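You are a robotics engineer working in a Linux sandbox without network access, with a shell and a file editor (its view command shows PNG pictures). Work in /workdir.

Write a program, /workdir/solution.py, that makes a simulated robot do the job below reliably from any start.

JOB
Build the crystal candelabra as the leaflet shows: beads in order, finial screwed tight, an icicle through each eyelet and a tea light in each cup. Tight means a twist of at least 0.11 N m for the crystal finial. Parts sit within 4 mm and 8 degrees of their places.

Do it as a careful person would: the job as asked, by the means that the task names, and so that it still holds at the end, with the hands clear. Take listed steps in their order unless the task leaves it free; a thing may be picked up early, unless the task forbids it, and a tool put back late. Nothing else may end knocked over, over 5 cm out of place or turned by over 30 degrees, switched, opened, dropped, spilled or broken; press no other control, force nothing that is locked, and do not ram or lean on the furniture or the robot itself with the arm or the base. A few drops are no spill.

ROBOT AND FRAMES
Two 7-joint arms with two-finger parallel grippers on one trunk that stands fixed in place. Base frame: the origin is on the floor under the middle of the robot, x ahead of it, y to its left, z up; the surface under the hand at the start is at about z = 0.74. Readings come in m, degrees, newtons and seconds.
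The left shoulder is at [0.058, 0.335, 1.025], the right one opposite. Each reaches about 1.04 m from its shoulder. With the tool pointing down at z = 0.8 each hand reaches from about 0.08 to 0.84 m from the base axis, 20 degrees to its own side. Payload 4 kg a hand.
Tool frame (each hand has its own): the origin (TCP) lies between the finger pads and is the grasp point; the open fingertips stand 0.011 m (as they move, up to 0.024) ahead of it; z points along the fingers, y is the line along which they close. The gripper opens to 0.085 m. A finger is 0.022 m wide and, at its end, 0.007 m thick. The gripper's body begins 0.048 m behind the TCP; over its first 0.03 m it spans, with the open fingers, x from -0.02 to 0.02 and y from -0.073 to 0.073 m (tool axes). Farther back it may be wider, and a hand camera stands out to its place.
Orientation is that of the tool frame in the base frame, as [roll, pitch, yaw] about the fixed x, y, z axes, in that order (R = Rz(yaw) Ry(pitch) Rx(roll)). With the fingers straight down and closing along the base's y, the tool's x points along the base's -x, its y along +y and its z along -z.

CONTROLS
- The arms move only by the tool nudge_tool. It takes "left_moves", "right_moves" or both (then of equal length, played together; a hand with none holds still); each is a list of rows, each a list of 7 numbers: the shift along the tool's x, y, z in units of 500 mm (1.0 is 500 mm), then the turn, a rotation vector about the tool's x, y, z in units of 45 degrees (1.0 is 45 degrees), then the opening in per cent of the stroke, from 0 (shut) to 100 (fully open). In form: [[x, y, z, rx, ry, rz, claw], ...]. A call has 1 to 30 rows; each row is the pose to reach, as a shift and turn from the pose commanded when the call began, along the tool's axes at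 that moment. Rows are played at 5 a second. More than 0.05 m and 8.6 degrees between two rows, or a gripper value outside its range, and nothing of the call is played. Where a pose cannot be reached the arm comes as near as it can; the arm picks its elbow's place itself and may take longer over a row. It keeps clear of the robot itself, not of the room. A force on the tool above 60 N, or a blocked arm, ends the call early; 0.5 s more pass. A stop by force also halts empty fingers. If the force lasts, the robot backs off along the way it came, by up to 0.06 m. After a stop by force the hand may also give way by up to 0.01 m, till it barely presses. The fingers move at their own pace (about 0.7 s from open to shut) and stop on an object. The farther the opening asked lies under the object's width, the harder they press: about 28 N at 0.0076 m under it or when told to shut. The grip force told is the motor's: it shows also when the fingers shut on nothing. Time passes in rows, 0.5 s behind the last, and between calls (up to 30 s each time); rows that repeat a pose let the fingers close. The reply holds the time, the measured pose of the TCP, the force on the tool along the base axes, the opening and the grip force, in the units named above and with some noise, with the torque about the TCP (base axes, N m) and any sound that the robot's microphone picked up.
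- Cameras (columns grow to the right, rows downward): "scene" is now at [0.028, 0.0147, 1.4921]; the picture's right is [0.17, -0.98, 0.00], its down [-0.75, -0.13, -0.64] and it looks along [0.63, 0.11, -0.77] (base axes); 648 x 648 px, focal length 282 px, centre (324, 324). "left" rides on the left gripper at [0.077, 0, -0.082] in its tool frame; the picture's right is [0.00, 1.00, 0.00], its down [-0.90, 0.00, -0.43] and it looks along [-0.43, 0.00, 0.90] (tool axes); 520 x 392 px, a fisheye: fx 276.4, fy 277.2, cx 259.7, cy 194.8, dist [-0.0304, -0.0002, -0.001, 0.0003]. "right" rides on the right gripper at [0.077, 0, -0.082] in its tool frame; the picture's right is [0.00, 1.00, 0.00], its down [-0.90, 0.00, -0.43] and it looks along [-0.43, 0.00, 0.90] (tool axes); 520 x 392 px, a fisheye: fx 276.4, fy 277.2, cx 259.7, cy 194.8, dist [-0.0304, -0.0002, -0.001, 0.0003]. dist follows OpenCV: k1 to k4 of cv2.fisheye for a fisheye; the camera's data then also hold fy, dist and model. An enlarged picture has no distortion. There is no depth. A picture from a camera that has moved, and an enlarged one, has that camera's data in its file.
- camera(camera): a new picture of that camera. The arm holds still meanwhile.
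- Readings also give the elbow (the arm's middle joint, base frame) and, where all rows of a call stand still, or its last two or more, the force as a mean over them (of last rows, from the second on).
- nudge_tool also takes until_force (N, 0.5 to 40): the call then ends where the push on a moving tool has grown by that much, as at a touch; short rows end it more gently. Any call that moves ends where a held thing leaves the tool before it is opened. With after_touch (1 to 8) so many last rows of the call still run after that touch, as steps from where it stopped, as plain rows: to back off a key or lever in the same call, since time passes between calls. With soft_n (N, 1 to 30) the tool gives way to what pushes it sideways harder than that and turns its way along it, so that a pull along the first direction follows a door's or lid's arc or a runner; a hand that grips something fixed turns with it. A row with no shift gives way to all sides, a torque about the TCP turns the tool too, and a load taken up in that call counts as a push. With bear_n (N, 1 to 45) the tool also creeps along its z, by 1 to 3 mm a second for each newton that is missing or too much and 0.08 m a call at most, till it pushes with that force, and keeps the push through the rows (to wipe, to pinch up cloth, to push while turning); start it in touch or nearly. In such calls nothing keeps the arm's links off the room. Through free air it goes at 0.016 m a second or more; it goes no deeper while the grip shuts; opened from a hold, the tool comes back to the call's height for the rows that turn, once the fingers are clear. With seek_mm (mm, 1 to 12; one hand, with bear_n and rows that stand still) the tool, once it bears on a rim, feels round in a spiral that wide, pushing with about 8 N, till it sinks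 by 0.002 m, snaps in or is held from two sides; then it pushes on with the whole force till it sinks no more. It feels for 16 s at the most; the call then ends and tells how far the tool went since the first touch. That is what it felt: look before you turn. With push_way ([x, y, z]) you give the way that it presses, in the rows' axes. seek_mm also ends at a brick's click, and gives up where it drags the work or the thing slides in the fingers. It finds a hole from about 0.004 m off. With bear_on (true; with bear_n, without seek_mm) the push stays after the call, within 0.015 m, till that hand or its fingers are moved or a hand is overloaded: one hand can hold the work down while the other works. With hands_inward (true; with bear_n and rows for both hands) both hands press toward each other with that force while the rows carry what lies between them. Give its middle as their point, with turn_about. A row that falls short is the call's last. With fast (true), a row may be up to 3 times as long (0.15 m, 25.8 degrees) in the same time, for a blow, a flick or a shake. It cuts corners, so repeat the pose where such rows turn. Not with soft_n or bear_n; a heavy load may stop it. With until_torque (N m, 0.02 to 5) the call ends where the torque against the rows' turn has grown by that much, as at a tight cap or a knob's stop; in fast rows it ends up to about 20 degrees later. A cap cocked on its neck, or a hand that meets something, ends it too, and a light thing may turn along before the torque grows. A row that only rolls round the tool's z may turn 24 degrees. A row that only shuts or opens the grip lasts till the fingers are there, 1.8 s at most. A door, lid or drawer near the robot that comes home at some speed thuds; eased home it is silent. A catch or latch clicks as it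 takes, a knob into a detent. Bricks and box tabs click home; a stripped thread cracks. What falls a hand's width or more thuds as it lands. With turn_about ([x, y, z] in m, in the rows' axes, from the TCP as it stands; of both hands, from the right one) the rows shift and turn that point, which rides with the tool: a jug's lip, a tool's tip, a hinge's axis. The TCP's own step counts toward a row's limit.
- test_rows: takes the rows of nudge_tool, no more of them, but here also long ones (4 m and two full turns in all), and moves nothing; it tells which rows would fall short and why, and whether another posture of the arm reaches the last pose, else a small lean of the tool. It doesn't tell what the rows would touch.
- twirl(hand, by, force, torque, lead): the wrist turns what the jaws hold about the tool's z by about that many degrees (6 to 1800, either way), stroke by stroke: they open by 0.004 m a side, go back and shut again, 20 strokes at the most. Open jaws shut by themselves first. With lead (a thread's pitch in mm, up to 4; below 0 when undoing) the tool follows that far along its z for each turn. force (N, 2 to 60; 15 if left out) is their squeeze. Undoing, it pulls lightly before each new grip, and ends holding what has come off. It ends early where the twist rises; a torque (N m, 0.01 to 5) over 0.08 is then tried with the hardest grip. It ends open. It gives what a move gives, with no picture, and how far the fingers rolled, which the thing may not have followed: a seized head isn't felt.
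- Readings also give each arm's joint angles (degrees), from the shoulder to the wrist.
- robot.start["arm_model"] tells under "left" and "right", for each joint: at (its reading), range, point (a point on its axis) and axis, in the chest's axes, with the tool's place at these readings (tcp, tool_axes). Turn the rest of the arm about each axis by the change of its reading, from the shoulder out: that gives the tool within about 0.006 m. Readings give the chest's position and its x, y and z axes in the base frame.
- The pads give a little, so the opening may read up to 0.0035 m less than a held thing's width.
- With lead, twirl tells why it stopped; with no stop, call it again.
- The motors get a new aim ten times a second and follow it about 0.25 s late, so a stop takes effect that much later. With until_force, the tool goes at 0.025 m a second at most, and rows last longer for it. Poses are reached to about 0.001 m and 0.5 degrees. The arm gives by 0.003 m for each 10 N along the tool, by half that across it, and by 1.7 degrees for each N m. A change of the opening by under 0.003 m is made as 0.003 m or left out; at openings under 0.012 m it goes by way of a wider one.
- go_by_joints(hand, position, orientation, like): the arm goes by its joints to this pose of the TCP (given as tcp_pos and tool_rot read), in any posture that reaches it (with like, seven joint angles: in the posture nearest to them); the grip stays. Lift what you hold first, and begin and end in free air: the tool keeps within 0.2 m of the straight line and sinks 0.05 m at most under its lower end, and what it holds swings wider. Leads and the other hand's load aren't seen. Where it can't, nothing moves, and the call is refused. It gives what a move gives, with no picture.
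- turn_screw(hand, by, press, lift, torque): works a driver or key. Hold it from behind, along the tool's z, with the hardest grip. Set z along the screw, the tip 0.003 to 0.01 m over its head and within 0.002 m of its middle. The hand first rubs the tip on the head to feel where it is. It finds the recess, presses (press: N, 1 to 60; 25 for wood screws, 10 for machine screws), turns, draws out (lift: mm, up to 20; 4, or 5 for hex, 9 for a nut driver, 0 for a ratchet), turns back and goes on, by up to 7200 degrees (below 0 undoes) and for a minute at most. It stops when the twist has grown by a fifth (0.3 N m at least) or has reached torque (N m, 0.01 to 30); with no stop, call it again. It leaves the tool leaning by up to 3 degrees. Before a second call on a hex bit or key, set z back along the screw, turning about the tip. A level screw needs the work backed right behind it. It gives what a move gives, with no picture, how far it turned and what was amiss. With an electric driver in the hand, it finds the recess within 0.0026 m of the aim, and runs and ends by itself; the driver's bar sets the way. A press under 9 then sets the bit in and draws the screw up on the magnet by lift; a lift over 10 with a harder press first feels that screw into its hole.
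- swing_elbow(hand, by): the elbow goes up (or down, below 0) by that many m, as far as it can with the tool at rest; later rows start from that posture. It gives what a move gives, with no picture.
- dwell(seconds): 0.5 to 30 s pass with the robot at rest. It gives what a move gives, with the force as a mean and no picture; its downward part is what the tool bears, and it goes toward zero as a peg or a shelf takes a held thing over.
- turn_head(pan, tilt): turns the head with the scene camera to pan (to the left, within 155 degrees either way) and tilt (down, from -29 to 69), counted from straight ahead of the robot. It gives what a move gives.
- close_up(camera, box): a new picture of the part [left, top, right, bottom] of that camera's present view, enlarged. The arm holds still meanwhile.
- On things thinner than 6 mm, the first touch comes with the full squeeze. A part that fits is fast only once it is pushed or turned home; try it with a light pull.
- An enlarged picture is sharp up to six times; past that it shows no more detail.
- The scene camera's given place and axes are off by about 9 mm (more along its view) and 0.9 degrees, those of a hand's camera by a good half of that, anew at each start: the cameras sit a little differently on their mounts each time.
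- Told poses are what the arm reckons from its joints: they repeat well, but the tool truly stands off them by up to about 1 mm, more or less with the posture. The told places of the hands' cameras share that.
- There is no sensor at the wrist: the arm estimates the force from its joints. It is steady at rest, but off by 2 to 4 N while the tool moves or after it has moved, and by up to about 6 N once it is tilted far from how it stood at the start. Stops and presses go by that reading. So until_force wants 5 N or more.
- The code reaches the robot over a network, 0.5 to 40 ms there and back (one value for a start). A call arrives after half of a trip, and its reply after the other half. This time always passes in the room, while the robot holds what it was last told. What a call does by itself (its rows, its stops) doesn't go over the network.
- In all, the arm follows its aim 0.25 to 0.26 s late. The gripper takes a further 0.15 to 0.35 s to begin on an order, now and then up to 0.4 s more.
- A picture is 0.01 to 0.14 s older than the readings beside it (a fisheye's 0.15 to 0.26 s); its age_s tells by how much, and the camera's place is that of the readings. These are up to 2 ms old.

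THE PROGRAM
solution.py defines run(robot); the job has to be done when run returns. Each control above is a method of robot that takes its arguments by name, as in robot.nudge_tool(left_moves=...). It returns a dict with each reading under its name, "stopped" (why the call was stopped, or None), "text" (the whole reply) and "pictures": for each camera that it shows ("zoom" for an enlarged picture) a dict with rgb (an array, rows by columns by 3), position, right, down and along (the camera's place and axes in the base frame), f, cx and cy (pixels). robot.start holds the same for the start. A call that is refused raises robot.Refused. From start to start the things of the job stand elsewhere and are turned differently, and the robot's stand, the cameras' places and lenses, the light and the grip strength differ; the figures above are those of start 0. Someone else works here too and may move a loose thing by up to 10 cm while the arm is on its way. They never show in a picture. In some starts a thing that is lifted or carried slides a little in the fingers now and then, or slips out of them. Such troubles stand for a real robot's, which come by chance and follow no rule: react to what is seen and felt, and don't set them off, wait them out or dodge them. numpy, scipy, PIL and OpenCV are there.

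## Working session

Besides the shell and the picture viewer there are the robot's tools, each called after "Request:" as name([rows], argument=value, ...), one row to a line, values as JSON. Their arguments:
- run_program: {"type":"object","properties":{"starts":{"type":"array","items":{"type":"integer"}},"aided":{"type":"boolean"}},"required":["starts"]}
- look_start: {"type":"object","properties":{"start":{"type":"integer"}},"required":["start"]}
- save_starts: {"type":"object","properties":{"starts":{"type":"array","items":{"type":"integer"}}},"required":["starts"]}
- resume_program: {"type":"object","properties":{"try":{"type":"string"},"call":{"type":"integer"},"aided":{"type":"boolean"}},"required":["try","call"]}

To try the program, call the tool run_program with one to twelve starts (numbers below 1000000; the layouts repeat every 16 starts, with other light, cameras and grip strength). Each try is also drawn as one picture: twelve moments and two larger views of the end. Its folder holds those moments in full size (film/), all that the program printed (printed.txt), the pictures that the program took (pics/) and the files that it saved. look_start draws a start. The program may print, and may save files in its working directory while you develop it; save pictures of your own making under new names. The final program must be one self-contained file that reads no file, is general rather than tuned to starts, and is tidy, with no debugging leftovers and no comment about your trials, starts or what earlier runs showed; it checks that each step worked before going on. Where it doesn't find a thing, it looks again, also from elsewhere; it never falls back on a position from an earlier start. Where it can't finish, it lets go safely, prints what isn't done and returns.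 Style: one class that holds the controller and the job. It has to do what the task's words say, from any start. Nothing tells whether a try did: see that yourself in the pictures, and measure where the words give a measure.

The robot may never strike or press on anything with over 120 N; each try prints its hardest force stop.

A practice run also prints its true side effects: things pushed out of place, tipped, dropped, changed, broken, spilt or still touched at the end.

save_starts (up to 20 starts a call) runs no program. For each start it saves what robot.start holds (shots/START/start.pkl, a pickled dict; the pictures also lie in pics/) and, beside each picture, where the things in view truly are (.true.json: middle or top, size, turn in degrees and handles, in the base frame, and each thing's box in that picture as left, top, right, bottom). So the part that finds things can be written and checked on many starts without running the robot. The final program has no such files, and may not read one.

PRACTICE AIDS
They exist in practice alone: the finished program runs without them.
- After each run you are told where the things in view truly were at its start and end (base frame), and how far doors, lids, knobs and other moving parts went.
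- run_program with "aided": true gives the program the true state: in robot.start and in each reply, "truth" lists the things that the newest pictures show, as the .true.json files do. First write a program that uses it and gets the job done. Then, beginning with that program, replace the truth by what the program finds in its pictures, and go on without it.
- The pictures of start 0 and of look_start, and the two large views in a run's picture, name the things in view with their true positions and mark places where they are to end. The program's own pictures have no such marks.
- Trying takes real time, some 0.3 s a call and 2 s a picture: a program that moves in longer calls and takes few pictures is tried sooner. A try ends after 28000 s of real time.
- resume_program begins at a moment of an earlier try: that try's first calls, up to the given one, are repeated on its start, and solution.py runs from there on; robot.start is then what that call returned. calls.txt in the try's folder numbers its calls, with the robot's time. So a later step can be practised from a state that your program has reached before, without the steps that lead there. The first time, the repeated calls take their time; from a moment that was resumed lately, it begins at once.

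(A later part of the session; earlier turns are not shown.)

```bash
cd /workdir; ls runs/015_start0 | head -80; cat runs/015_start0/log.txt | cut -c1-260
```

```text
calls.txt
ck117.pkl
ck144.pkl
ck170.pkl
ck194.pkl
ck218.pkl
ck262.pkl
ck354.pkl
ck398.pkl
ck423.pkl
ck468.pkl
ck492.pkl
ck516.pkl
ck540.pkl
ck564.pkl
ck589.pkl
ck615.pkl
ck639.pkl
ck664.pkl
ck688.pkl
ck713.pkl
ck739.pkl
film
film.png
log.txt
pics
printed.txt
s00.pkl
s00_foot.jpg
s01.pkl
s01_bead.jpg
s02.pkl
s02_spacer.jpg
s03.pkl
s03_ball.jpg
s04.pkl
s04_spacer.jpg
s05.pkl
s05_crown.jpg
s06.pkl
s06_crown.jpg
s07.pkl
s07_bead.jpg
s08.pkl
s08_finial.jpg
s09.pkl
s09_icicle.jpg
s10.pkl
s10_icicle.jpg
s11.pkl
s11_icicle.jpg
s12.pkl
s12_icicle.jpg
s13.pkl
s13_cup.jpg
s14.pkl
s14_cup.jpg
s15.pkl
s15_cup.jpg
s16.pkl
s16_cup.jpg
s17.pkl
s17_light.jpg
s18.pkl
s18_light.jpg
s19.pkl
s19_light.jpg
s20.pkl
s20_light.jpg
scan1.pkl
scan2.pkl
solution.py
trace.pkl
[117 62s] world icicle[0.554, 0.174] icicle[0.596, 0.176] icicle[0.638, 0.177] icicle[0.68, 0.178] crown[0.613, 0.318] light[0.382, 0.277]@15 light[0.432, 0.504] light[0.476, 0.136] light[0.471, 0.257] bead[0.432, -0.058] bead[0.665, -0.305] cup[0.569, -0.111]
[117 62s] STEP 1 foot real 202 cpu 63
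[117 62s] take foot [0.73  0.078 0.76 ] tilt 18 seat left -45 5.4
[123 105s]   fit measure foot 0.66 n490 d[ 0.2  1.  -0.6] w[-0.8  0.  -4.4]
[126 110s]   fit take foot 0.61 n205 d[ 0.3 -0.2  0. ] w[ 0.  -0.  -0.3]
[129 116s]  took pitch -45 lift 0 lean 30,45 drop 0 w 0.0496 F 16.4
[133 120s]   fit find_seat base 0.77 n220 d[0.  0.6 0.5] w[-0. -0.  0.]
[135 122s]   fit check_grip foot 0.66 n138 d[ 0.5  0.4 -0.9] w[-0.1  2.8  0.1]
[138 133s]  lower left 0.4 off [-0.2 -0.3] [0.3, 0.5, -0.9]
[144 140s]   fit confirm foot 0.57 n438 d[ 0.4 -0.4  0.3] w[-0.2  0.1 -1.2]
[144 140s] STEP 2 bead real 266 cpu 64
[144 140s] take bead [ 0.665 -0.305  0.762] tilt 0 seat right 24 2.2
[149 150s]   fit measure bead 0.73 n220 d[-0.2  0.6  1.1] w[-0.3 -0.1  0. ]
[152 155s]   fit take bead 0.82 n105 d[0.4 0.  0. ] w[ 0. -0. -0.]
[155 161s]  took pitch 24 lift -3.5 lean 24,24 drop 10 w 0.0333 F 16.7
[159 167s]   fit find_seat base 0.63 n170 d[-0.1 -0.6  0.9] w[ 0. -0.  0.]
[161 168s]   fit check_grip bead 0.81 n89 d[ 0.3  0.8 -0.2] w[-0.  -0.3 -0. ]
[164 178s]  lower left -0.8 off [ 0.3 -0.2] [1.1, 1.2, 1.0]
[170 188s]   fit confirm bead 0.70 n153 d[0.6 0.5 1.2] w[-0.3 -0.6 -0. ]
[170 188s] STEP 3 spacer real 310 cpu 66
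[170 188s] take spacer [ 0.649 -0.033  0.753] tilt 0 seat right 0 3.3
[174 194s]   fit measure spacer 0.77 n429 d[ 0.1 -0.3  1.2] w[-0.1 -1.  -1. ]
[177 199s]   fit take spacer 0.87 n212 d[-0.  -0.3 -0. ] w[-0.  -0.   0.1]
[180 206s]  took pitch 0 lift 0 lean 0,0 drop 52 w 0.0276 F 16.2
[184 210s]   fit find_seat base 0.65 n217 d[ 0.5 -0.3  0.6] w[ 0. -0.  0.]
[186 211s]   fit check_grip spacer 0.81 n180 d[-0.3  1.1  0.3] w[0.1 0.4 0. ]
[188 218s]  lower left -0.9 off [ 0.1 -0.5] [-1.0, 1.4, 0.8]
[194 224s]   fit confirm spacer 0.63 n308 d[-0.3  0.  -1.8] w[-0.4  0.7 -0. ]
[194 224s] STEP 4 ball real 349 cpu 68
[194 224s] take ball [ 0.729 -0.247  0.767] tilt 0 seat right 12 1.4
[198 229s]   fit measure ball 0.69 n271 d[ 0.1 -0.2  2.8] w[-0.2 -0.6  0. ]
[201 234s]   fit take ball 0.71 n148 d[ 0.6 -0.2 -0. ] w[-0.  -0.  -0.2]
[204 240s]  took pitch 12 lift 0 lean 12,12 drop 31 w 0.0441 F 19.5
[208 245s]   fit find_seat base 0.65 n114 d[0.1 0.  0.3] w[ 0. -0. -0.]
[210 246s]   fit check_grip ball 0.65 n138 d[0.1 1.  0.5] w[0.3 0.9 0. ]
[212 253s]  lower left -0.7 off [0.5 0.4] [0.5, 0.0, 1.2]
[218 260s]   fit confirm ball 0.49 n248 d[-0.5  0.7  0.6] w[-0.1 -0.5 -0.1]
[218 260s] STEP 5 spacer real 379 cpu 69
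[218 260s] take spacer [0.412 0.073 0.753] tilt 0 aside left 12 3.8
[224 272s]   fit measure spacer 0.76 n259 d[-0.7  0.  -0.4] w[ 0.4 -2.5  0. ]
[227 277s]   fit take spacer 0.82 n57 d[-0.   0.3  0. ] w[-0.  0. -0.]
[230 283s]  took pitch 12 lift 0 lean 12,12 drop 0 w 0.0279 F 15.7
[233 290s]   fit check_grip spacer 0.77 n181 d[0.3 0.4 0.2] w[ 0.  -0.1  0. ]
[235 293s]  lower left -0.5 off [ 0.5 -0.3] [-0.3, 1.0, -0.5]
[237 296s] take spacer [ 0.674 -0.056  0.753] tilt 0 seat right 0 1.5
[242 307s]   fit measure spacer 0.78 n414 d[0.1 0.4 0.1] w[-0.1  0.4  1.3]
[245 312s]   fit take spacer 0.88 n213 d[-0.   0.2  0. ] w[ 0.  0. -0.]
[248 318s]  took pitch 0 lift 0 lean 0,0 drop 4 w 0.0279 F 16.5
[252 322s]   fit find_seat base 0.60 n175 d[-0.4  0.2 -0.5] w[ 0.  0. -0.]
[254 324s]   fit check_grip spacer 0.81 n178 d[ 0.   0.8 -0.4] w[ 0.1 -0.2  0. ]
[256 330s]  lower left -1.8 off [0.1 0.1] [0.9, 0.7, -0.5]
[262 337s]   fit confirm spacer 0.58 n315 d[ 0.   0.7 -3.4] w[-0.7  0.9  0. ]
[262 337s] STEP 6 crown real 454 cpu 73
[262 337s] take finial [ 0.586 -0.051  0.762] tilt 89 aside right 90 2.5
[266 349s]   fit measure finial 0.00 n100 d[-0.2 -0.1  0.2] w[ 0.   0.1 -0.1]
[266 349s] PRINT Looking again: the finial is not where it was
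[354 399s] world icicle[0.554, 0.174] icicle[0.596, 0.176] icicle[0.638, 0.177] icicle[0.68, 0.178] crown[0.613, 0.318] light[0.383, 0.277]@15 light[0.475, 0.135] light[0.471, 0.257] light[0.432, 0.503] bead[0.432, -0.058] cup[0.568, -0.111] cup[0.406, -0.185]
[354 399s] STEP 6 crown real 577 cpu 125
[354 399s] take finial [ 0.637 -0.089  0.762] tilt 88 aside right 90 1.9
[359 437s]   fit measure finial 0.71 n254 d[ 0.3 -0.2  1.3] w[-4.3  3.   0.2]
[362 442s]   fit take finial 0.71 n139 d[ 0.3 -0.3  0. ] w[0.  0.  0.4]
[365 448s]  took pitch 90 lift 0 lean 1,2 drop 0 w 0.026 F 15.9
[368 453s]   fit check_grip finial 0.89 n109 d[ 0.7  1.  -0. ] w[ 0.  -2.1  0.4]
[370 456s]  lower left 1.5 off [0.4 0.8] [-1.1, -0.4, 2.5]
[372 459s] take crown [0.613 0.318 0.758] tilt 0 seat left 0 0.8
[378 470s]   fit measure crown 0.50 n2565 d[0.5 0.3 0. ] w[-0.6  0.6 -0. ]
[381 475s]   fit take crown 0.58 n1145 d[0.3 0.2 0. ] w[ 0.1 -0.1 -0. ]
[384 481s]  took pitch 0 lift -3.5 lean 0,0 drop 0 w 0.026 F 16.2
[388 488s]   fit find_seat base 0.54 n191 d[0.3 0.3 0.4] w[ 0.  0. -0.]
[390 489s]   fit check_grip crown 0.67 n986 d[-0.2  0.2  0.8] w[0.1 0.  0.2]
[392 495s]  lower left -0.0 off [-0.1  0. ] [0.1, 0.5, 1.3]
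[398 502s]   fit confirm crown 0.51 n2628 d[-0.1 -0.1  0.5] w[-0.4  0.1  0.1]
[398 502s] STEP 7 bead real 682 cpu 134
[398 502s] take bead [ 0.432 -0.058  0.762] tilt 0 seat right 12 1.2
[403 511s]   fit measure bead 0.76 n216 d[ 0.  -0.2  1.4] w[ 0.   0.1 -0. ]
[406 516s]   fit take bead 0.82 n112 d[ 0.1 -0.2  0. ] w[ 0.  -0.  -0.1]
[409 522s]  took pitch 12 lift 0 lean 12,12 drop 0 w 0.0329 F 15.6
[413 528s]   fit find_seat base 0.67 n111 d[ 0.1 -0.2  0.6] w[ 0. -0. -0.]
[415 529s]   fit check_grip bead 0.79 n86 d[ 0.   0.6 -0.1] w[ 0.2 -0.4  0. ]
[417 534s]  lower left 0.9 off [0.4 0.3] [0.1, 2.4, 4.2]
[423 541s]   fit confirm bead 0.71 n208 d[0.1 0.3 0.9] w[0.4 0.1 0. ]
[423 541s] STEP 8 finial real 720 cpu 136
[423 541s] take finial [ 0.675 -0.085  0.762] tilt 88 aside right 45 3.4
[427 550s]   fit measure finial 0.71 n199 d[0.2 1.8 0.1] w[-2.4  1.5 -0.3]
[430 554s]   fit take finial 0.71 n68 d[ 0.   0.1 -0. ] w[-0.   0.   0.2]
[433 560s]  took pitch 45 lift 0 lean 40,45 drop 0 w 0.026 F 16.6
[437 570s]   fit check_grip finial 0.74 n38 d[-0.4  0.5  0.3] w[0.  0.1 0. ]
[439 573s]  lower left 0.2 off [0.3 0.3] [0.4, 0.9, 3.4]
[441 576s] take finial [0.427 0.193 0.773] tilt 0 seat left 0 1.1
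[446 586s]   fit measure finial 0.63 n131 d[ 0.1 -0.4 -0.8] w[-2.7 -2.  -0. ]
[449 591s]   fit take finial 0.52 n128 d[-0.1 -0.2  0. ] w[ 0.  -0.   0.4]
[452 597s]  took pitch 0 lift 0 lean 0,0 drop 0 w 0.0276 F 16.2
[456 603s]   fit find_seat base 0.72 n116 d[ 0.   0.2 -0.7] w[ 0. -0.  0.]
[458 605s]   fit check_grip finial 0.60 n110 d[-0.2  0.3 -0.1] w[ 0.   1.8 -0. ]
[460 608s] STOP nudge_tool stopped in row 10 (left hand): the force on the tool changed by as much as was asked; the commanded pose now lies on the row's line, as far along as the tool got
[460 608s]  lower left 5.5 off [ 0.2 -0.5] [-0.6, 0.4, 1.9]
[461 674s] PRINT time_s: 673.7
left_tcp_pos: [0.5858, 0.063, 0.9626]
left_tool_rot: [-178.8, 0.3, 140.0]
left_force: [-0.2, 0.3, -0.5]
left_mean force: [-0.15, 0.25, -0.5]
left_torque: [-0.03, 0.07, 0.04]
left_grip_width: 0.0409
left_gripper_force: 0.1
left_joint angles: [6.3, 50.3, -49.6, 58.6, 34.9, 84.2, 173.0]
left_elbow: [0.3789, 0.3019, 1.297]
right_tcp_pos: [0.4796, -0.2786, 1.049]
right_tool_rot: [-180.0, 0.3, -105.0]
right_force: [0.3, 0.0, 0.9]
right_mean force: [0.43, 0.14, 0.89]
right_torque: [0.08, -0.04, 0.24]
right_grip_width: 0.0352
right_gripper_force: 0.0
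right_joint angles: [37.1, 18.3, 42.3, 88.1, -12.7, 78.4, -98.7]
right_elbow: [0.1729, -0.253, 1.423]
chest position: [0.0, -0.0, 1.0249]
chest axes: [[1.0, 0.0, 0.0], [0.0, 1.0, 0.0], [0.0, 0.0, 1.0]]
head pan, tilt: [9.9, 50.0]
fingers rolled: 1030.0
strokes: 6
[462 734s] PRINT time_s: 733.9
left_tcp_pos: [0.5861, 0.0617, 0.9612]
left_tool_rot: [-178.7, 0.5, 149.7]
left_force: [-1.2, 0.4, -0.6]
left_mean force: [-0.91, 0.33, -0.17]
left_torque: [0.11, -0.09, 0.01]
left_grip_width: 0.0388
left_gripper_force: 0.1
left_joint angles: [7.6, 48.8, -44.9, 59.2, 31.2, 82.2, 165.1]
left_elbow: [0.3719, 0.295, 1.305]
right_tcp_pos: [0.4796, -0.2786, 1.049]
right_tool_rot: [-180.0, 0.3, -105.0]
right_force: [0.3, 0.6, 1.9]
right_mean force: [0.38, 0.63, 1.85]
right_torque: [-0.03, 0.15, 0.26]
right_grip_width: 0.0352
right_gripper_force: 0.0
right_joint angles: [37.1, 18.3, 42.2, 88.1, -12.7, 78.4, -98.7]
right_elbow: [0.173, -0.2541, 1.4231]
chest position: [0.0, -0.0, 1.0249]
chest axes: [[1.0, 0.0, 0.0], [0.0, 1.0, 0.0], [0.0, 0.0, 1.0]]
head pan, tilt: [9.9, 50.0]
fingers rolled: 710.0
strokes: 5
[463 785s] STOP twirl the twist at the wrist rose to the torque asked for
[463 785s] PRINT time_s: 784.8
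left_tcp_pos: [0.5857, 0.0619, 0.9609]
left_tool_rot: [178.3, -0.9, -47.0]
left_force: [0.1, 0.0, 0.3]
left_mean force: [-0.04, -0.13, 0.27]
left_torque: [0.2, 0.09, -0.04]
left_grip_width: 0.0391
left_gripper_force: 0.1
left_joint angles: [21.9, 42.5, -8.8, 60.0, 4.2, 77.5, 17.8]
left_elbow: [0.325, 0.2289, 1.3361]
right_tcp_pos: [0.4796, -0.2787, 1.049]
right_tool_rot: [-180.0, 0.3, -105.0]
right_force: [-0.7, 1.4, 2.9]
right_mean force: [-0.61, 1.27, 2.82]
right_torque: [-0.18, -0.17, 0.02]
right_grip_width: 0.0352
right_gripper_force: 0.1
right_joint angles: [37.1, 18.3, 42.2, 88.1, -12.7, 78.4, -98.7]
right_elbow: [0.173, -0.2541, 1.4231]
chest position: [0.0, -0.0, 1.0249]
chest axes: [[1.0, 0.0, 0.0], [0.0, 1.0, 0.0], [0.0, 0.0, 1.0]]
head pan, tilt: [9.9, 50.0]
fingers rolled: 415.0
strokes: 5
stopped: the twist at the wrist rose to the torque asked for
[468 790s]   fit confirm finial 0.64 n163 d[-0.7 -0.9 -0.2] w[-0.1 -0.4 -0.2]
[468 790s] STEP 9 icicle real 1176 cpu 141
[468 790s] take icicle [0.638 0.177 0.788] tilt 0 seat left 0 0.3
[472 796s]   fit measure icicle 0.62 n60 d[-0.3  0.4  0.5] w[-0.  0.  0.]
[475 802s]   fit take icicle 0.57 n44 d[-0.2  0.2  0. ] w[-0.  0.  0.]
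[478 809s]  took pitch 0 lift 0 lean 0,0 drop 0 w 0.016 F 19.6
[482 814s]   fit find_seat crown 0.78 n248 d[-0.6  0.1 -0.5] w[ 0.  0. -0.]
[484 815s]   fit check_grip icicle 0.75 n71 d[0.5 0.1 0.1] w[ 0.3  0.9 -0. ]
[486 820s]  lower left 0.4 off [-0.2 -0. ] [-1.4, 2.0, 3.4]
[492 827s]   fit confirm icicle 0.63 n132 d[-0.9 -0.3  0.6] w[ 0.5  0.5 -0. ]
[492 827s] STEP 10 icicle real 1225 cpu 143
[492 827s] take icicle [0.68  0.178 0.788] tilt 0 seat left 0 0.3
[496 831s]   fit measure icicle 0.65 n60 d[-0.1 -0.1  0.4] w[-0.  0.  0.]
[499 838s]   fit take icicle 0.57 n44 d[ 0.2 -0.2  0. ] w[-0.   0.   0.1]
[502 844s]  took pitch 0 lift 0 lean 0,0 drop 0 w 0.0156 F 16.1
[506 849s]   fit find_seat crown 0.74 n244 d[-0.8 -0.1  0.7] w[-0. -0. -0.]
[508 851s]   fit check_grip icicle 0.71 n83 d[ 0.3  0.5 -0.1] w[ 0.2  1.6 -0. ]
[510 856s]  lower left -0.2 off [-0.3 -0.1] [-0.6, 1.2, 1.9]
[516 863s]   fit confirm icicle 0.64 n84 d[-0.2 -1.  -0.3] w[-2.8 -0.4 -0.2]
[516 863s] STEP 11 icicle real 1269 cpu 144
[516 863s] take icicle [0.596 0.176 0.788] tilt 0 seat left 0 0.3
[520 867s]   fit measure icicle 0.67 n60 d[0.  0.1 0.4] w[-0.  0.  0.]
[523 874s]   fit take icicle 0.61 n27 d[-0.6  0.4  0. ] w[-0.  0.  0.]
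[526 880s]  took pitch 12 lift 0 lean 12,12 drop 0 w 0.0156 F 16.4
[530 888s]   fit find_seat crown 0.71 n247 d[-0.1 -0.7 -0.1] w[ 0. -0.  0.]
[532 889s]   fit check_grip icicle 0.76 n32 d[ 0.3  0.4 -0.1] w[0.2 0.1 0. ]
[534 895s]  lower left 0.0 off [-0.1 -0.7] [-0.1, 0.4, 3.5]
[540 902s]   fit confirm icicle 0.63 n66 d[-0.5 -1.8  0.8] w[-2.4  0.5 -0.1]
[540 902s] STEP 12 icicle real 1320 cpu 146
[540 902s] take icicle [0.554 0.174 0.788] tilt 0 seat left 0 0.8
[544 908s]   fit measure icicle 0.62 n74 d[-0.3  0.1  0.6] w[-0.   0.   2.2]
[547 914s]   fit take icicle 0.60 n12 d[0.1 0.2 0. ] w[-0. -0. -0.]
[550 920s]  took pitch 0 lift 0 lean 0,0 drop 0 w 0.0152 F 14.8
[554 925s]   fit find_seat crown 0.80 n247 d[ 0.8  0.1 -1.4] w[ 0.  0. -0.]
[556 927s]   fit check_grip icicle 0.61 n70 d[ 0.1 -0.2 -0. ] w[ 0.  -0.4 -0. ]
[558 932s]  lower left 1.7 off [0.2 0.3] [-1.8, 1.3, 4.1]
[564 939s]   fit confirm icicle 0.59 n98 d[-0.8 -0.8  1.2] w[-2.9  0.9 -0.1]
[564 939s] STEP 13 cup real 1364 cpu 148
[564 939s] take cup [ 0.568 -0.111  0.766] tilt 0 seat right 12 1.5
[569 949s]   fit measure cup 0.75 n682 d[-0.4 -0.2  1.3] w[ 0.2 -0.2 -0. ]
[572 954s]   fit take cup 0.78 n361 d[-0.1  0.2  0. ] w[0.  0.  0.4]
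[575 959s]  took pitch 12 lift 0 lean 12,12 drop 0 w 0.0464 F 22.0
[579 966s]   fit find_seat crown 0.74 n308 d[ 1.4 -0.2  1.3] w[ 0.  0. -0.]
[581 968s]   fit check_grip cup 0.75 n336 d[0.  0.8 0.4] w[ 0.4 -0.2  0.1]
[583 972s]  lower left 0.6 off [ 0.2 -0.3] [1.4, 0.4, 4.8]
[589 979s]   fit confirm cup 0.70 n676 d[-0.2 -0.3  1.1] w[0.3 0.4 0. ]
[589 979s] STEP 14 cup real 1417 cpu 149
[589 979s] take cup [ 0.575 -0.215  0.766] tilt 0 seat right 12 1.0
[594 986s]   fit measure cup 0.67 n647 d[ 0.1 -0.2 -0.2] w[-0.7  0.8  0. ]
[597 991s]   fit take cup 0.66 n361 d[0.7 0.3 0.1] w[-0. -0.  0.]
[600 997s]  took pitch 12 lift 0 lean 12,12 drop 0 w 0.0464 F 19.4
[605 1005s]   fit find_seat crown 0.71 n288 d[-0.1  0.9  0.8] w[-0.  0. -0.]
[607 1007s]   fit check_grip cup 0.75 n333 d[ 0.2  0.4 -0.8] w[ 0.7 -1.7  0.2]
[609 1011s]  lower left -0.2 off [-0.2 -0.5] [2.1, -0.6, 2.8]
[615 1017s]   fit confirm cup 0.66 n674 d[-0.  -0.4  0.1] w[-0.4 -0.2  0. ]
[615 1017s] STEP 15 cup real 1470 cpu 152
[615 1017s] take cup [ 0.406 -0.185  0.759] tilt 0 seat right -12 0.8
[619 1025s]   fit measure cup 0.70 n711 d[ 0.4 -0.7 -0.8] w[ 0.2  0.1 -1.1]
[622 1030s]   fit take cup 0.70 n366 d[ 0.3  0.  -0. ] w[ 0.  -0.  -0.2]
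[625 1036s]  took pitch -12 lift 0 lean 12,12 drop 0 w 0.046 F 16.5
[629 1042s]   fit find_seat crown 0.71 n329 d[-1.1  1.1  0.6] w[0. 0. 0.]
[631 1044s]   fit check_grip cup 0.79 n337 d[0.  0.7 0.2] w[ 1.1 -0.1 -0.2]
[633 1048s]  lower left -0.9 off [ 0.2 -0.1] [0.1, 0.1, 3.2]
[639 1055s]   fit confirm cup 0.73 n710 d[ 0.2 -0.1 -0.6] w[-0.1 -0.1  0.1]
[639 1055s] STEP 16 cup real 1518 cpu 153
[639 1055s] take cup [0.413 0.032 0.762] tilt 50 seat right 12 1.6
[644 1065s]   fit measure cup 0.60 n669 d[-0.9 -0.7  1.2] w[-0.6  0.1  0.2]
[647 1070s]   fit take cup 0.57 n339 d[-0.2 -0.7 -0.1] w[-0.  -0.  -0.2]
[650 1075s]  took pitch 12 lift 0 lean 37,12 drop 0 w 0.0464 F 21.6
[654 1082s]   fit find_seat crown 0.64 n291 d[ 0.  -2.5 -1.9] w[ 0. -0. -0.]
[656 1084s]   fit check_grip cup 0.75 n337 d[-0.4  1.   0.7] w[ 0.  -0.1 -0. ]
[658 1088s]  lower left 1.6 off [ 0.3 -0.3] [1.3, 1.4, 6.5]
[664 1094s]   fit confirm cup 0.74 n647 d[-0.2 -0.1  1. ] w[0.  0.3 0. ]
[664 1094s] STEP 17 light real 1566 cpu 155
[664 1094s] take light [0.471 0.257 0.767] tilt 0 seat right 12 2.3
[668 1102s]   fit measure light 0.56 n375 d[ 1.   0.2 -0.3] w[-4.3  4.5 -0.3]
[671 1106s]   fit take light 0.74 n209 d[-0.1 -0.6  0. ] w[-0.   0.  -0.1]
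[674 1112s]  took pitch 12 lift 0 lean 12,12 drop 0 w 0.0369 F 11.2
[678 1119s]   fit find_seat cup 0.70 n669 d[1.1 0.3 0.1] w[-0.  0.  0.]
[680 1121s]   fit check_grip light 0.85 n202 d[-0.2  1.  -0.5] w[0.2 0.7 0. ]
[682 1125s]  lower left -0.6 off [-0.3  0.6] [0.4, 0.7, 1.9]
[688 1131s]   fit confirm light 0.89 n369 d[-0.   0.8  0.2] w[ 0.   0.3 -0. ]
[688 1131s] STEP 18 light real 1610 cpu 157
[688 1131s] take light [0.432 0.503 0.759] tilt 0 seat left 0 1.7
[693 1140s]   fit measure light 0.64 n422 d[-0.3  0.  -1.8] w[-0.5 -0.9  1.8]
[696 1144s]   fit take light 0.70 n242 d[-0.2  0.4  0. ] w[-0. -0. -0.]
[699 1150s]  took pitch 0 lift 0 lean 0,0 drop 0 w 0.0369 F 13.6
[703 1156s]   fit find_seat cup 0.65 n671 d[-1.6  1.2  0.1] w[ 0.  0. -0.]
[705 1157s]   fit check_grip light 0.84 n201 d[ 0.3  0.5 -0.9] w[-0.2  0.7 -0. ]
[707 1161s]  lower left -0.9 off [ 0.  -0.6] [-0.3, 0.1, 0.6]
[713 1168s]   fit confirm light 0.85 n362 d[ 0.3 -1.2 -0.3] w[0.  0.  0.1]
[713 1168s] STEP 19 light real 1654 cpu 160
[713 1168s] take light [0.475 0.135 0.767] tilt 0 seat right -12 2.2
[719 1180s]   fit measure light 0.74 n468 d[0.2 1.2 1.4] w[0.1 0.4 0.8]
[722 1185s]   fit take light 0.80 n236 d[-0.1  0.4 -0. ] w[-0.   0.  -0.2]
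[725 1191s]  took pitch -12 lift 0 lean 12,12 drop 0 w 0.0369 F 10.7
[729 1196s]   fit find_seat cup 0.74 n730 d[0.2 1.1 1.7] w[-0. -0.  0.]
[731 1197s]   fit check_grip light 0.80 n191 d[-0.5  0.8  0.6] w[ 0.   0.8 -0. ]
[733 1201s]  lower left -0.1 off [0.2 0.8] [-0.2, 0.5, 4.1]
[739 1208s]   fit confirm light 0.83 n417 d[-0.3  0.7 -0.6] w[-0.2 -0.1 -0.6]
[739 1208s] STEP 20 light real 1698 cpu 162
[739 1208s] take light [0.383 0.277 0.763] tilt 15 seat right 0 2.2
[743 1213s]   fit measure light 0.72 n411 d[ 0.3 -0.1  0.4] w[-0.2  0.   0.1]
[746 1218s]   fit take light 0.80 n244 d[-0.   0.1  0. ] w[-0.   0.  -0.2]
[749 1224s]  took pitch 0 lift 0 lean 15,0 drop 0 w 0.0369 F 12.4
[753 1231s]   fit find_seat cup 0.72 n698 d[ 0.7 -2.7 -1.5] w[0. 0. 0.]
[755 1233s]   fit check_grip light 0.84 n212 d[0.2 0.7 0.1] w[-0.3  1.   0. ]
[757 1236s]  lower left -0.6 off [0.4 0.1] [0.3, 0.0, 1.8]
[763 1243s]   fit confirm light 0.84 n386 d[ 0.5 -0.2  0.1] w[ 0.1 -0.4 -0.2]
```

```bash
cd /workdir; for s in 11 1 4; do echo "=== $s"; grep -v -E '^(left|right|chest|head|time_s)' runs/015_start$s/log.txt | cut -c1-200 | awk 'NR==1 || !/fit (measure|take|check_grip)/ || / 0\.[0-4][0-9] /' ; done
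```

```text
=== 11
[117 61s] world icicle[0.443, 0.154] icicle[0.485, 0.152] icicle[0.527, 0.15] icicle[0.569, 0.147] crown[0.513, 0.292] light[0.283, 0.271]@18 light[0.381, 0.14] light[0.348, 0.248] light[0.298, 0.138]
[117 61s] STEP 1 foot real 213 cpu 74
[117 61s] take foot [0.565 0.    0.761] tilt 0 seat left -45 5.6
[130 115s]  took pitch -45 lift 0 lean 45,45 drop 0 w 0.0496 F 25.9
[135 127s]   fit find_seat base 0.81 n226 d[-0.3  0.7  1. ] w[-0. -0.  0.]
[140 140s]  lower left 0.5 off [ 0.5 -0.4] [-3.3, 0.4, 4.6]
[146 154s]   fit confirm foot 0.61 n429 d[ 1.  -0.4  0.6] w[ 0.6 -1.  -0.5]
[146 154s] STEP 2 bead real 290 cpu 76
[146 154s] take bead [0.296 0.008 0.762] tilt 0 seat left 24 2.1
[157 172s]  took pitch 24 lift -3.5 lean 24,24 drop 10 w 0.034 F 27.2
[161 179s]   fit find_seat base 0.68 n126 d[0.6 0.  0.8] w[-0.  0.  0.]
[166 191s]  lower left -0.5 off [0.  0.2] [-0.3, 0.5, 1.4]
[172 198s]   fit confirm bead 0.68 n162 d[ 0.7 -0.4 -0.2] w[-0.3  0.2 -0. ]
[172 198s] STEP 3 spacer real 326 cpu 78
[172 198s] take spacer [0.618 0.057 0.749] tilt 22 seat left -36 2.7
[182 213s]  took pitch -36 lift -3.5 lean 16,36 drop 0 w 0.0273 F 19.0
[186 219s]   fit find_seat base 0.70 n209 d[ 1.6  0.2 -1.4] w[-0. -0.  0.]
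[191 230s]  lower left 1.2 off [-0.3  0.2] [-3.7, 1.7, 4.7]
[197 244s]   fit confirm spacer 0.76 n345 d[-0.6 -0.5  0.6] w[-0.2 -0.3  0.1]
[197 244s] STEP 4 ball real 379 cpu 80
[197 244s] take ball [ 0.551 -0.212  0.767] tilt 0 seat right 0 1.5
[209 266s]  took pitch 0 lift 3 lean 0,0 drop 32 w 0.0424 F 19.2
[213 273s]   fit find_seat base 0.62 n178 d[-1.9 -1.3 -1. ] w[ 0. -0.  0.]
[217 281s]  lower left -1.4 off [0.4 0.1] [-0.6, 0.6, -0.1]
[223 288s]   fit confirm ball 0.68 n244 d[0.3 0.2 2.4] w[-0.5 -0.7  0.1]
[223 288s] STEP 5 spacer real 420 cpu 82
[223 288s] take spacer [ 0.467 -0.266  0.753] tilt 0 seat right 0 1.1
[233 303s]  took pitch 0 lift 0 lean 0,0 drop 4 w 0.0273 F 21.3
[237 308s]   fit find_seat base 0.62 n218 d[ 0.3 -0.7  0.8] w[-0.  0.  0.]
[241 316s]  lower left -1.4 off [-0.3  0. ] [1.1, 0.3, 1.1]
[247 323s]   fit confirm spacer 0.64 n345 d[-0.9 -0.   0.2] w[-0.8 -0.5  0.3]
[247 323s] STEP 6 crown real 457 cpu 84
[247 323s] take crown [0.513 0.292 0.758] tilt 0 seat left 0 1.0
[259 350s]  took pitch 0 lift -3.5 lean 0,0 drop 0 w 0.026 F 23.5
[263 356s]   fit find_seat base 0.70 n155 d[-0.1  1.5  0.9] w[-0.  0.  0.]
[267 364s]  lower left 0.2 off [0. 0.] [0.0, -2.8, 2.2]
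[273 371s]   fit confirm crown 0.65 n2636 d[-0.   0.1  0.6] w[ 0.1 -0.2  0.2]
[273 371s] STEP 7 bead real 534 cpu 91
[273 371s] take bead [ 0.424 -0.129  0.762] tilt 0 seat right 0 0.9
[284 390s]  took pitch 0 lift 0 lean 0,0 drop 0 w 0.0332 F 21.8
[288 395s]   fit find_seat base 0.67 n198 d[-0.2 -1.2 -1.2] w[0. 0. 0.]
[292 402s]  lower left 0.6 off [ 0.3 -0. ] [0.1, 0.5, 4.8]
[298 409s]   fit confirm bead 0.58 n190 d[0.1 0.5 0. ] w[ 0.8 -0.9 -0.8]
[298 409s] STEP 8 finial real 580 cpu 92
[298 409s] take finial [ 0.442 -0.319  0.762] tilt 90 aside right 45 4.3
[306 421s]   fit take finial 0.45 n71 d[ 0.4 -0.1 -0. ] w[ 0.  -0.  -1.3]
[309 427s]  took pitch 45 lift 0 lean 46,45 drop 0 w 0.026 F 21.9
[314 436s]  lower left 1.3 off [-0.5  0.2] [0.0, 0.2, 2.5]
[316 440s] take finial [ 0.549 -0.265  0.774] tilt 0 seat right 0 0.4
[327 458s]  took pitch 0 lift 0 lean 0,0 drop 0 w 0.026 F 20.2
[331 462s]   fit find_seat base 0.69 n176 d[ 0.4 -0.4  0.4] w[-0. -0.  0.]
[335 468s] STOP nudge_tool stopped in row 10 (right hand): the force on the tool changed by as much as was asked; the commanded pose now lies on the row's line, as far along as the tool got
[335 468s]  lower left 6.2 off [-0.3  0.5] [-0.7, -0.2, 0.7]
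[336 521s] STOP twirl the grip shut on nothing
[336 521s] PRINT time_s: 521.2
fingers rolled: 163.0
strokes: 7
stopped: the grip shut on nothing
[342 530s]   fit confirm finial 0.68 n175 d[-0.3  0.1  4.7] w[ 0.  -0.7  0.2]
[342 530s] PRINT Looking again: the finial is not in its place
[435 577s] PRINT Looking again: not found: base
=== 1
[118 69s] world icicle[0.599, 0.051] icicle[0.642, 0.048] icicle[0.683, 0.045] icicle[0.725, 0.042] crown[0.678, 0.259] light[0.517, 0.339]@17 light[0.438, 0.087]@20 light[0.518, 0.028] light[0.519, 0
[118 69s] STEP 1 foot real 198 cpu 60
[118 69s] take foot [ 0.658 -0.283  0.761] tilt 0 seat right -45 5.4
[130 123s]  took pitch -45 lift 0 lean 45,45 drop 0 w 0.05 F 21.3
[135 136s]   fit find_seat base 0.65 n221 d[-0.3  0.4 -0.3] w[-0.  0. -0.]
[140 149s]  lower left 0.8 off [ 0.3 -0.4] [-3.1, -4.8, 5.2]
[146 156s]   fit confirm foot 0.55 n425 d[ 0.1 -0.3  1. ] w[ 1.3  0.1 -0.7]
[146 156s] STEP 2 bead real 285 cpu 62
[146 156s] take bead [ 0.686 -0.423  0.762] tilt 0 seat right 24 1.8
[156 172s]  took pitch 24 lift -3.5 lean 24,24 drop 10 w 0.0332 F 21.0
[160 178s]   fit find_seat base 0.61 n159 d[ 0.2 -0.5  0.9] w[-0.  0. -0.]
[165 189s]  lower left -0.7 off [ 0.2 -0.2] [-0.8, -0.4, 1.3]
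[171 196s]   fit confirm bead 0.72 n171 d[-0.9  0.1  0.6] w[-0.7  0.3  0. ]
[171 196s] STEP 3 spacer real 322 cpu 63
[171 196s] take spacer [ 0.435 -0.389  0.753] tilt 0 seat right -36 3.6
[182 216s]  took pitch -36 lift 0 lean 36,36 drop 0 w 0.0275 F 17.7
[186 222s]   fit find_seat base 0.61 n222 d[-0.2  1.6 -0.2] w[-0.  0.  0.]
[191 233s]  lower left -0.4 off [-0.  -0.1] [0.7, -1.7, 3.0]
[197 244s]   fit confirm spacer 0.75 n341 d[-0.1 -1.  -0.2] w[-0.3  0.  -0.1]
[197 244s] STEP 4 ball real 370 cpu 65
[197 244s] take ball [ 0.708 -0.359  0.767] tilt 0 seat right 0 1.2
[201 251s]   fit measure ball 0.06 n276 d[ 5.   4.3 -0.1] w[0.2 0.5 0.1]
[201 251s] PRINT Looking again: the ball is not where it was
[292 306s] world icicle[0.6, 0.051] icicle[0.642, 0.048] icicle[0.684, 0.045] icicle[0.726, 0.042] crown[0.678, 0.259] light[0.438, 0.087]@20 light[0.517, 0.338]@17 light[0.518, 0.028] light[0.518, 0.
[292 306s] STEP 4 ball real 471 cpu 109
[292 306s] take ball [ 0.707 -0.307  0.767] tilt 0 seat right 0 1.5
[303 354s]  took pitch 0 lift 3 lean 0,0 drop 32 w 0.0429 F 17.9
[307 360s]   fit find_seat base 0.58 n144 d[-0.5  0.   0.8] w[-0.  0. -0.]
[311 368s]  lower left -0.6 off [-0.6 -0.3] [0.4, -0.4, 1.6]
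[317 374s]   fit confirm ball 0.59 n244 d[-0.2  0.   1. ] w[-0.3 -0.2 -0.8]
[317 374s] STEP 5 spacer real 536 cpu 111
[317 374s] take spacer [ 0.751 -0.052  0.753] tilt 0 seat right 12 2.0
[327 393s]  took pitch 12 lift 0 lean 12,12 drop 1 w 0.0273 F 17.0
[331 399s]   fit find_seat base 0.68 n113 d[ 0.8 -0.1  0.2] w[-0.  0. -0.]
[335 407s]  lower left -0.3 off [0.5 0.5] [-4.2, 0.5, 4.8]
[341 414s]   fit confirm spacer 0.65 n355 d[-0.5 -0.3 -0.2] w[-0.8 -0.2  0. ]
[341 414s] STEP 6 crown real 582 cpu 112
[341 414s] take crown [0.678 0.259 0.758] tilt 1 seat left 12 1.3
[353 441s]  took pitch 12 lift -3.5 lean 12,12 drop 0 w 0.0259 F 21.1
[357 448s]   fit find_seat base 0.66 n117 d[0.6 0.2 0.6] w[-0.  0. -0.]
[361 456s]  lower left 0.1 off [ 0. -0.] [-0.1, 0.3, 0.3]
[367 463s]   fit confirm crown 0.60 n2612 d[-0.2 -0.3  0.1] w[ 0.3  0.2 -0.2]
[367 463s] STEP 7 bead real 640 cpu 118
[367 463s] take bead [ 0.577 -0.245  0.762] tilt 0 seat right 0 0.6
[378 482s]  took pitch 0 lift 0 lean 0,0 drop 0 w 0.0335 F 20.8
[382 487s]   fit find_seat base 0.63 n157 d[-0.5 -0.3 -0.4] w[ 0.  0. -0.]
[386 494s]  lower left -0.1 off [0.3 0.2] [0.1, -1.7, 6.8]
[392 500s]   fit confirm bead 0.67 n198 d[-0.2 -0.1  0.3] w[0.4 0.2 0. ]
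[392 500s] STEP 8 finial real 674 cpu 119
[392 500s] take finial [ 0.617 -0.441  0.762] tilt 86 aside right 75 1.3
[402 518s]  took pitch 90 lift 0 lean 2,4 drop 0 w 0.0259 F 17.1
[407 526s]  lower left 0.9 off [ 0.6 -0.3] [-0.6, -0.9, 5.9]
[409 530s] take finial [ 0.665 -0.413  0.762] tilt 86 aside right 45 3.5
[420 547s]  took pitch 45 lift 0 lean 40,45 drop 0 w 0.0259 F 18.0
[425 558s]  lower left -0.9 off [-0.2  0.1] [-0.3, -1.6, 1.6]
[427 561s] take finial [ 0.711 -0.386  0.773] tilt 0 seat right 0 0.4
[438 579s]  took pitch 0 lift 0 lean 0,0 drop 0 w 0.0275 F 21.4
[443 586s]   fit find_seat base 0.68 n164 d[-0.2 -0.1  0.1] w[-0. -0. -0.]
[447 592s] STOP nudge_tool stopped in row 12 (right hand): the force on the tool changed by as much as was asked; the commanded pose now lies on the row's line, as far along as the tool got
[447 592s]  lower left 5.7 off [-0.2  0.2] [0.7, -1.0, 0.2]
[448 654s] PRINT time_s: 654.3
fingers rolled: 830.0
strokes: 6
[449 715s] PRINT time_s: 715.4
fingers rolled: 730.0
strokes: 5
[450 782s] STOP twirl the twist at the wrist rose to the torque asked for
[450 782s] PRINT time_s: 781.7
fingers rolled: 630.0
strokes: 6
stopped: the twist at the wrist rose to the torque asked for
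[455 787s]   fit confirm finial 0.34 n147 d[-1.2  1.1 -1.2] w[-1.8 -0.2  0.1]
[455 787s] STEP 9 icicle real 1176 cpu 123
[455 787s] take icicle [0.684 0.045 0.788] tilt 0 seat right 12 1.4
[465 805s]  took pitch 12 lift 0 lean 12,12 drop 0 w 0.0159 F 23.0
[469 809s]   fit find_seat crown 0.60 n235 d[-0.3 -2.1 -1. ] w[-0.  0. -0.]
[473 816s]  lower left 0.8 off [0.7 0.2] [-0.1, -1.1, 4.3]
[479 823s]   fit confirm icicle 0.58 n69 d[ 1.2 -0.7  0.1] w[ 0.  -1.   0.3]
[479 823s] STEP 10 icicle real 1222 cpu 125
[479 823s] take icicle [0.6   0.051 0.788] tilt 0 seat right 0 0.7
[489 841s]  took pitch 0 lift 0 lean 0,0 drop 0 w 0.0159 F 21.0
[493 846s]   fit find_seat crown 0.16 n253 d[-5.2  2.   2.4] w[0. 0. 0.]
[493 846s] PRINT Looking again: the place of the icicle is not where it was
=== 4
[115 58s] world icicle[0.444, 0.246] icicle[0.485, 0.256] icicle[0.526, 0.265] icicle[0.567, 0.275] crown[0.455, 0.425] light[0.25, 0.486]@22 light[0.278, 0.227]@16 light[0.308, 0.384] light[0.36, 0.1
[115 58s] STEP 1 foot real 200 cpu 61
[115 58s] PRINT Looking again: the foot cannot be reached
[208 143s] world icicle[0.444, 0.246] icicle[0.485, 0.255] icicle[0.526, 0.265] icicle[0.567, 0.274] crown[0.455, 0.425] light[0.25, 0.486]@23 light[0.277, 0.227]@18 light[0.36, 0.178] light[0.308, 0.
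[208 143s] STEP 1 foot real 314 cpu 106
[208 143s] take foot [0.58  0.207 0.761] tilt 0 aside right 24 3.8
[220 195s]  took pitch 24 lift 0 lean 24,24 drop 0 w 0.048 F 17.2
[225 204s]  lower left 1.6 off [-0.2  0.8] [-0.8, 1.4, 1.1]
[227 208s] take foot [0.646 0.008 0.761] tilt 0 seat right -45 5.0
[239 229s]  took pitch -45 lift 0 lean 45,45 drop 0 w 0.05 F 23.7
[244 237s]   fit find_seat base 0.68 n218 d[-0.3 -0.5  0.7] w[ 0. -0. -0.]
[249 250s]  lower left 0.6 off [0.  0.2] [-1.3, 1.8, 0.1]
[255 257s]   fit confirm foot 0.54 n431 d[0.4 0.3 0.3] w[0.9 0.9 0.7]
[255 257s] STEP 2 bead real 392 cpu 109
[255 257s] take bead [ 0.582 -0.108  0.762] tilt 0 seat right 24 1.9
[266 275s]  took pitch 24 lift -3.5 lean 24,24 drop 10 w 0.0323 F 18.9
[270 280s]   fit find_seat base 0.63 n157 d[-0.1  0.9  0.5] w[ 0. -0. -0.]
[275 292s]  lower left -0.7 off [0.3 0.1] [-0.2, 1.9, 0.3]
[281 298s]   fit confirm bead 0.70 n161 d[0.3 0.4 1.2] w[-0.2 -0.1  0. ]
[281 298s] STEP 3 spacer real 430 cpu 110
[281 298s] take spacer [0.619 0.105 0.755] tilt 8 seat left -24 2.9
[292 320s]  took pitch 0 lift 0 lean 0,0 drop 52 w 0.0267 F 19.1
[296 325s]   fit find_seat base 0.58 n156 d[ 0.6 -0.5 -0. ] w[-0. -0. -0.]
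[300 333s]  lower left -1.3 off [-0.6 -0.2] [-1.5, 0.5, 1.2]
[306 340s]   fit confirm spacer 0.72 n317 d[-0.3  0.1  0.3] w[ 0.5 -1.5  0. ]
[306 340s] STEP 4 ball real 483 cpu 112
[306 340s] take ball [ 0.779 -0.127  0.759] tilt 0 seat right 12 2.1
[311 350s]   fit measure ball 0.41 n261 d[ 0.5 -0.5  1.5] w[-0.8 -1.3  0. ]
[314 356s]   fit take ball 0.48 n138 d[-0.   0.3  0. ] w[-0.  -0.   0.1]
[317 361s]  took pitch 12 lift 0 lean 12,12 drop 31 w 0.0428 F 19.9
[322 367s]   fit find_seat base 0.59 n111 d[ 0.5 -0.  -1.7] w[ 0. -0. -0.]
[326 375s]  lower left -1.1 off [0.2 0. ] [-0.5, 1.9, -0.1]
[332 381s]   fit confirm ball 0.67 n236 d[-0.3  0.8  3.6] w[ 0.5 -0.6  0. ]
[332 381s] PRINT Looking again: the ball is not in its place
```

```bash
cd /workdir; grep -A24 'STOP twirl' runs/015_start11/log.txt | head -40; sed -n 325,345p runs/015_start11/calls.txt | cut -c1-250; ls runs/015_start11/film; cat runs/015_start11/printed.txt | head -20
```

```text
[336 521s] STOP twirl the grip shut on nothing
[336 521s] PRINT time_s: 521.2
left_tcp_pos: [0.4802, 0.4796, 1.0475]
left_tool_rot: [179.5, -0.1, -30.3]
left_force: [-0.9, 0.9, 0.9]
left_mean force: [-0.88, 0.91, 0.85]
left_torque: [-0.2, 0.1, 0.07]
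left_grip_width: 0.0353
left_gripper_force: 0.0
left_joint angles: [-26.4, 19.9, -9.3, 82.1, 2.8, 78.6, 47.4]
left_elbow: [0.1851, 0.3981, 1.421]
right_tcp_pos: [0.4551, 0.0481, 0.9616]
right_tool_rot: [-179.2, 0.9, 9.7]
right_force: [-1.6, 2.5, -0.4]
right_mean force: [-1.83, 2.01, -0.73]
right_torque: [-0.05, -0.04, 0.15]
right_grip_width: 0.0
right_gripper_force: 34.2
right_joint angles: [75.9, 51.5, 74.2, 72.9, -49.7, 89.7, 0.6]
right_elbow: [0.1509, -0.0089, 1.282]
chest position: [0.0001, 0.0, 1.0247]
chest axes: [[1.0, 0.0, 0.0], [0.0, 1.0, -0.0001], [0.0, 0.0001, 1.0]]
head pan, tilt: [-0.9, 59.7]
fingers rolled: 163.0
strokes: 7
325 454.0 s nudge_tool
326 455.6 s nudge_tool
327 457.5 s nudge_tool
328 460.8 s nudge_tool
329 460.9 s close_up
330 462.4 s nudge_tool
331 462.4 s close_up
332 463.9 s nudge_tool
333 463.9 s close_up
334 465.1 s nudge_tool
335 467.6 s nudge_tool
336 521.2 s twirl
337 523.1 s nudge_tool
338 526.9 s go_by_joints
339 528.4 s nudge_tool
340 528.4 s close_up
341 530.0 s nudge_tool
342 530.0 s close_up
343 534.1 s nudge_tool
344 534.1 s close_up
345 534.2 s close_up
00_0s.png
01_17s.png
02_38s.png
03_94s.png
04_127s.png
05_162s.png
06_191s.png
07_244s.png
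08_303s.png
09_378s.png
10_445s.png
11_589s.png
built 7 calls 436
```

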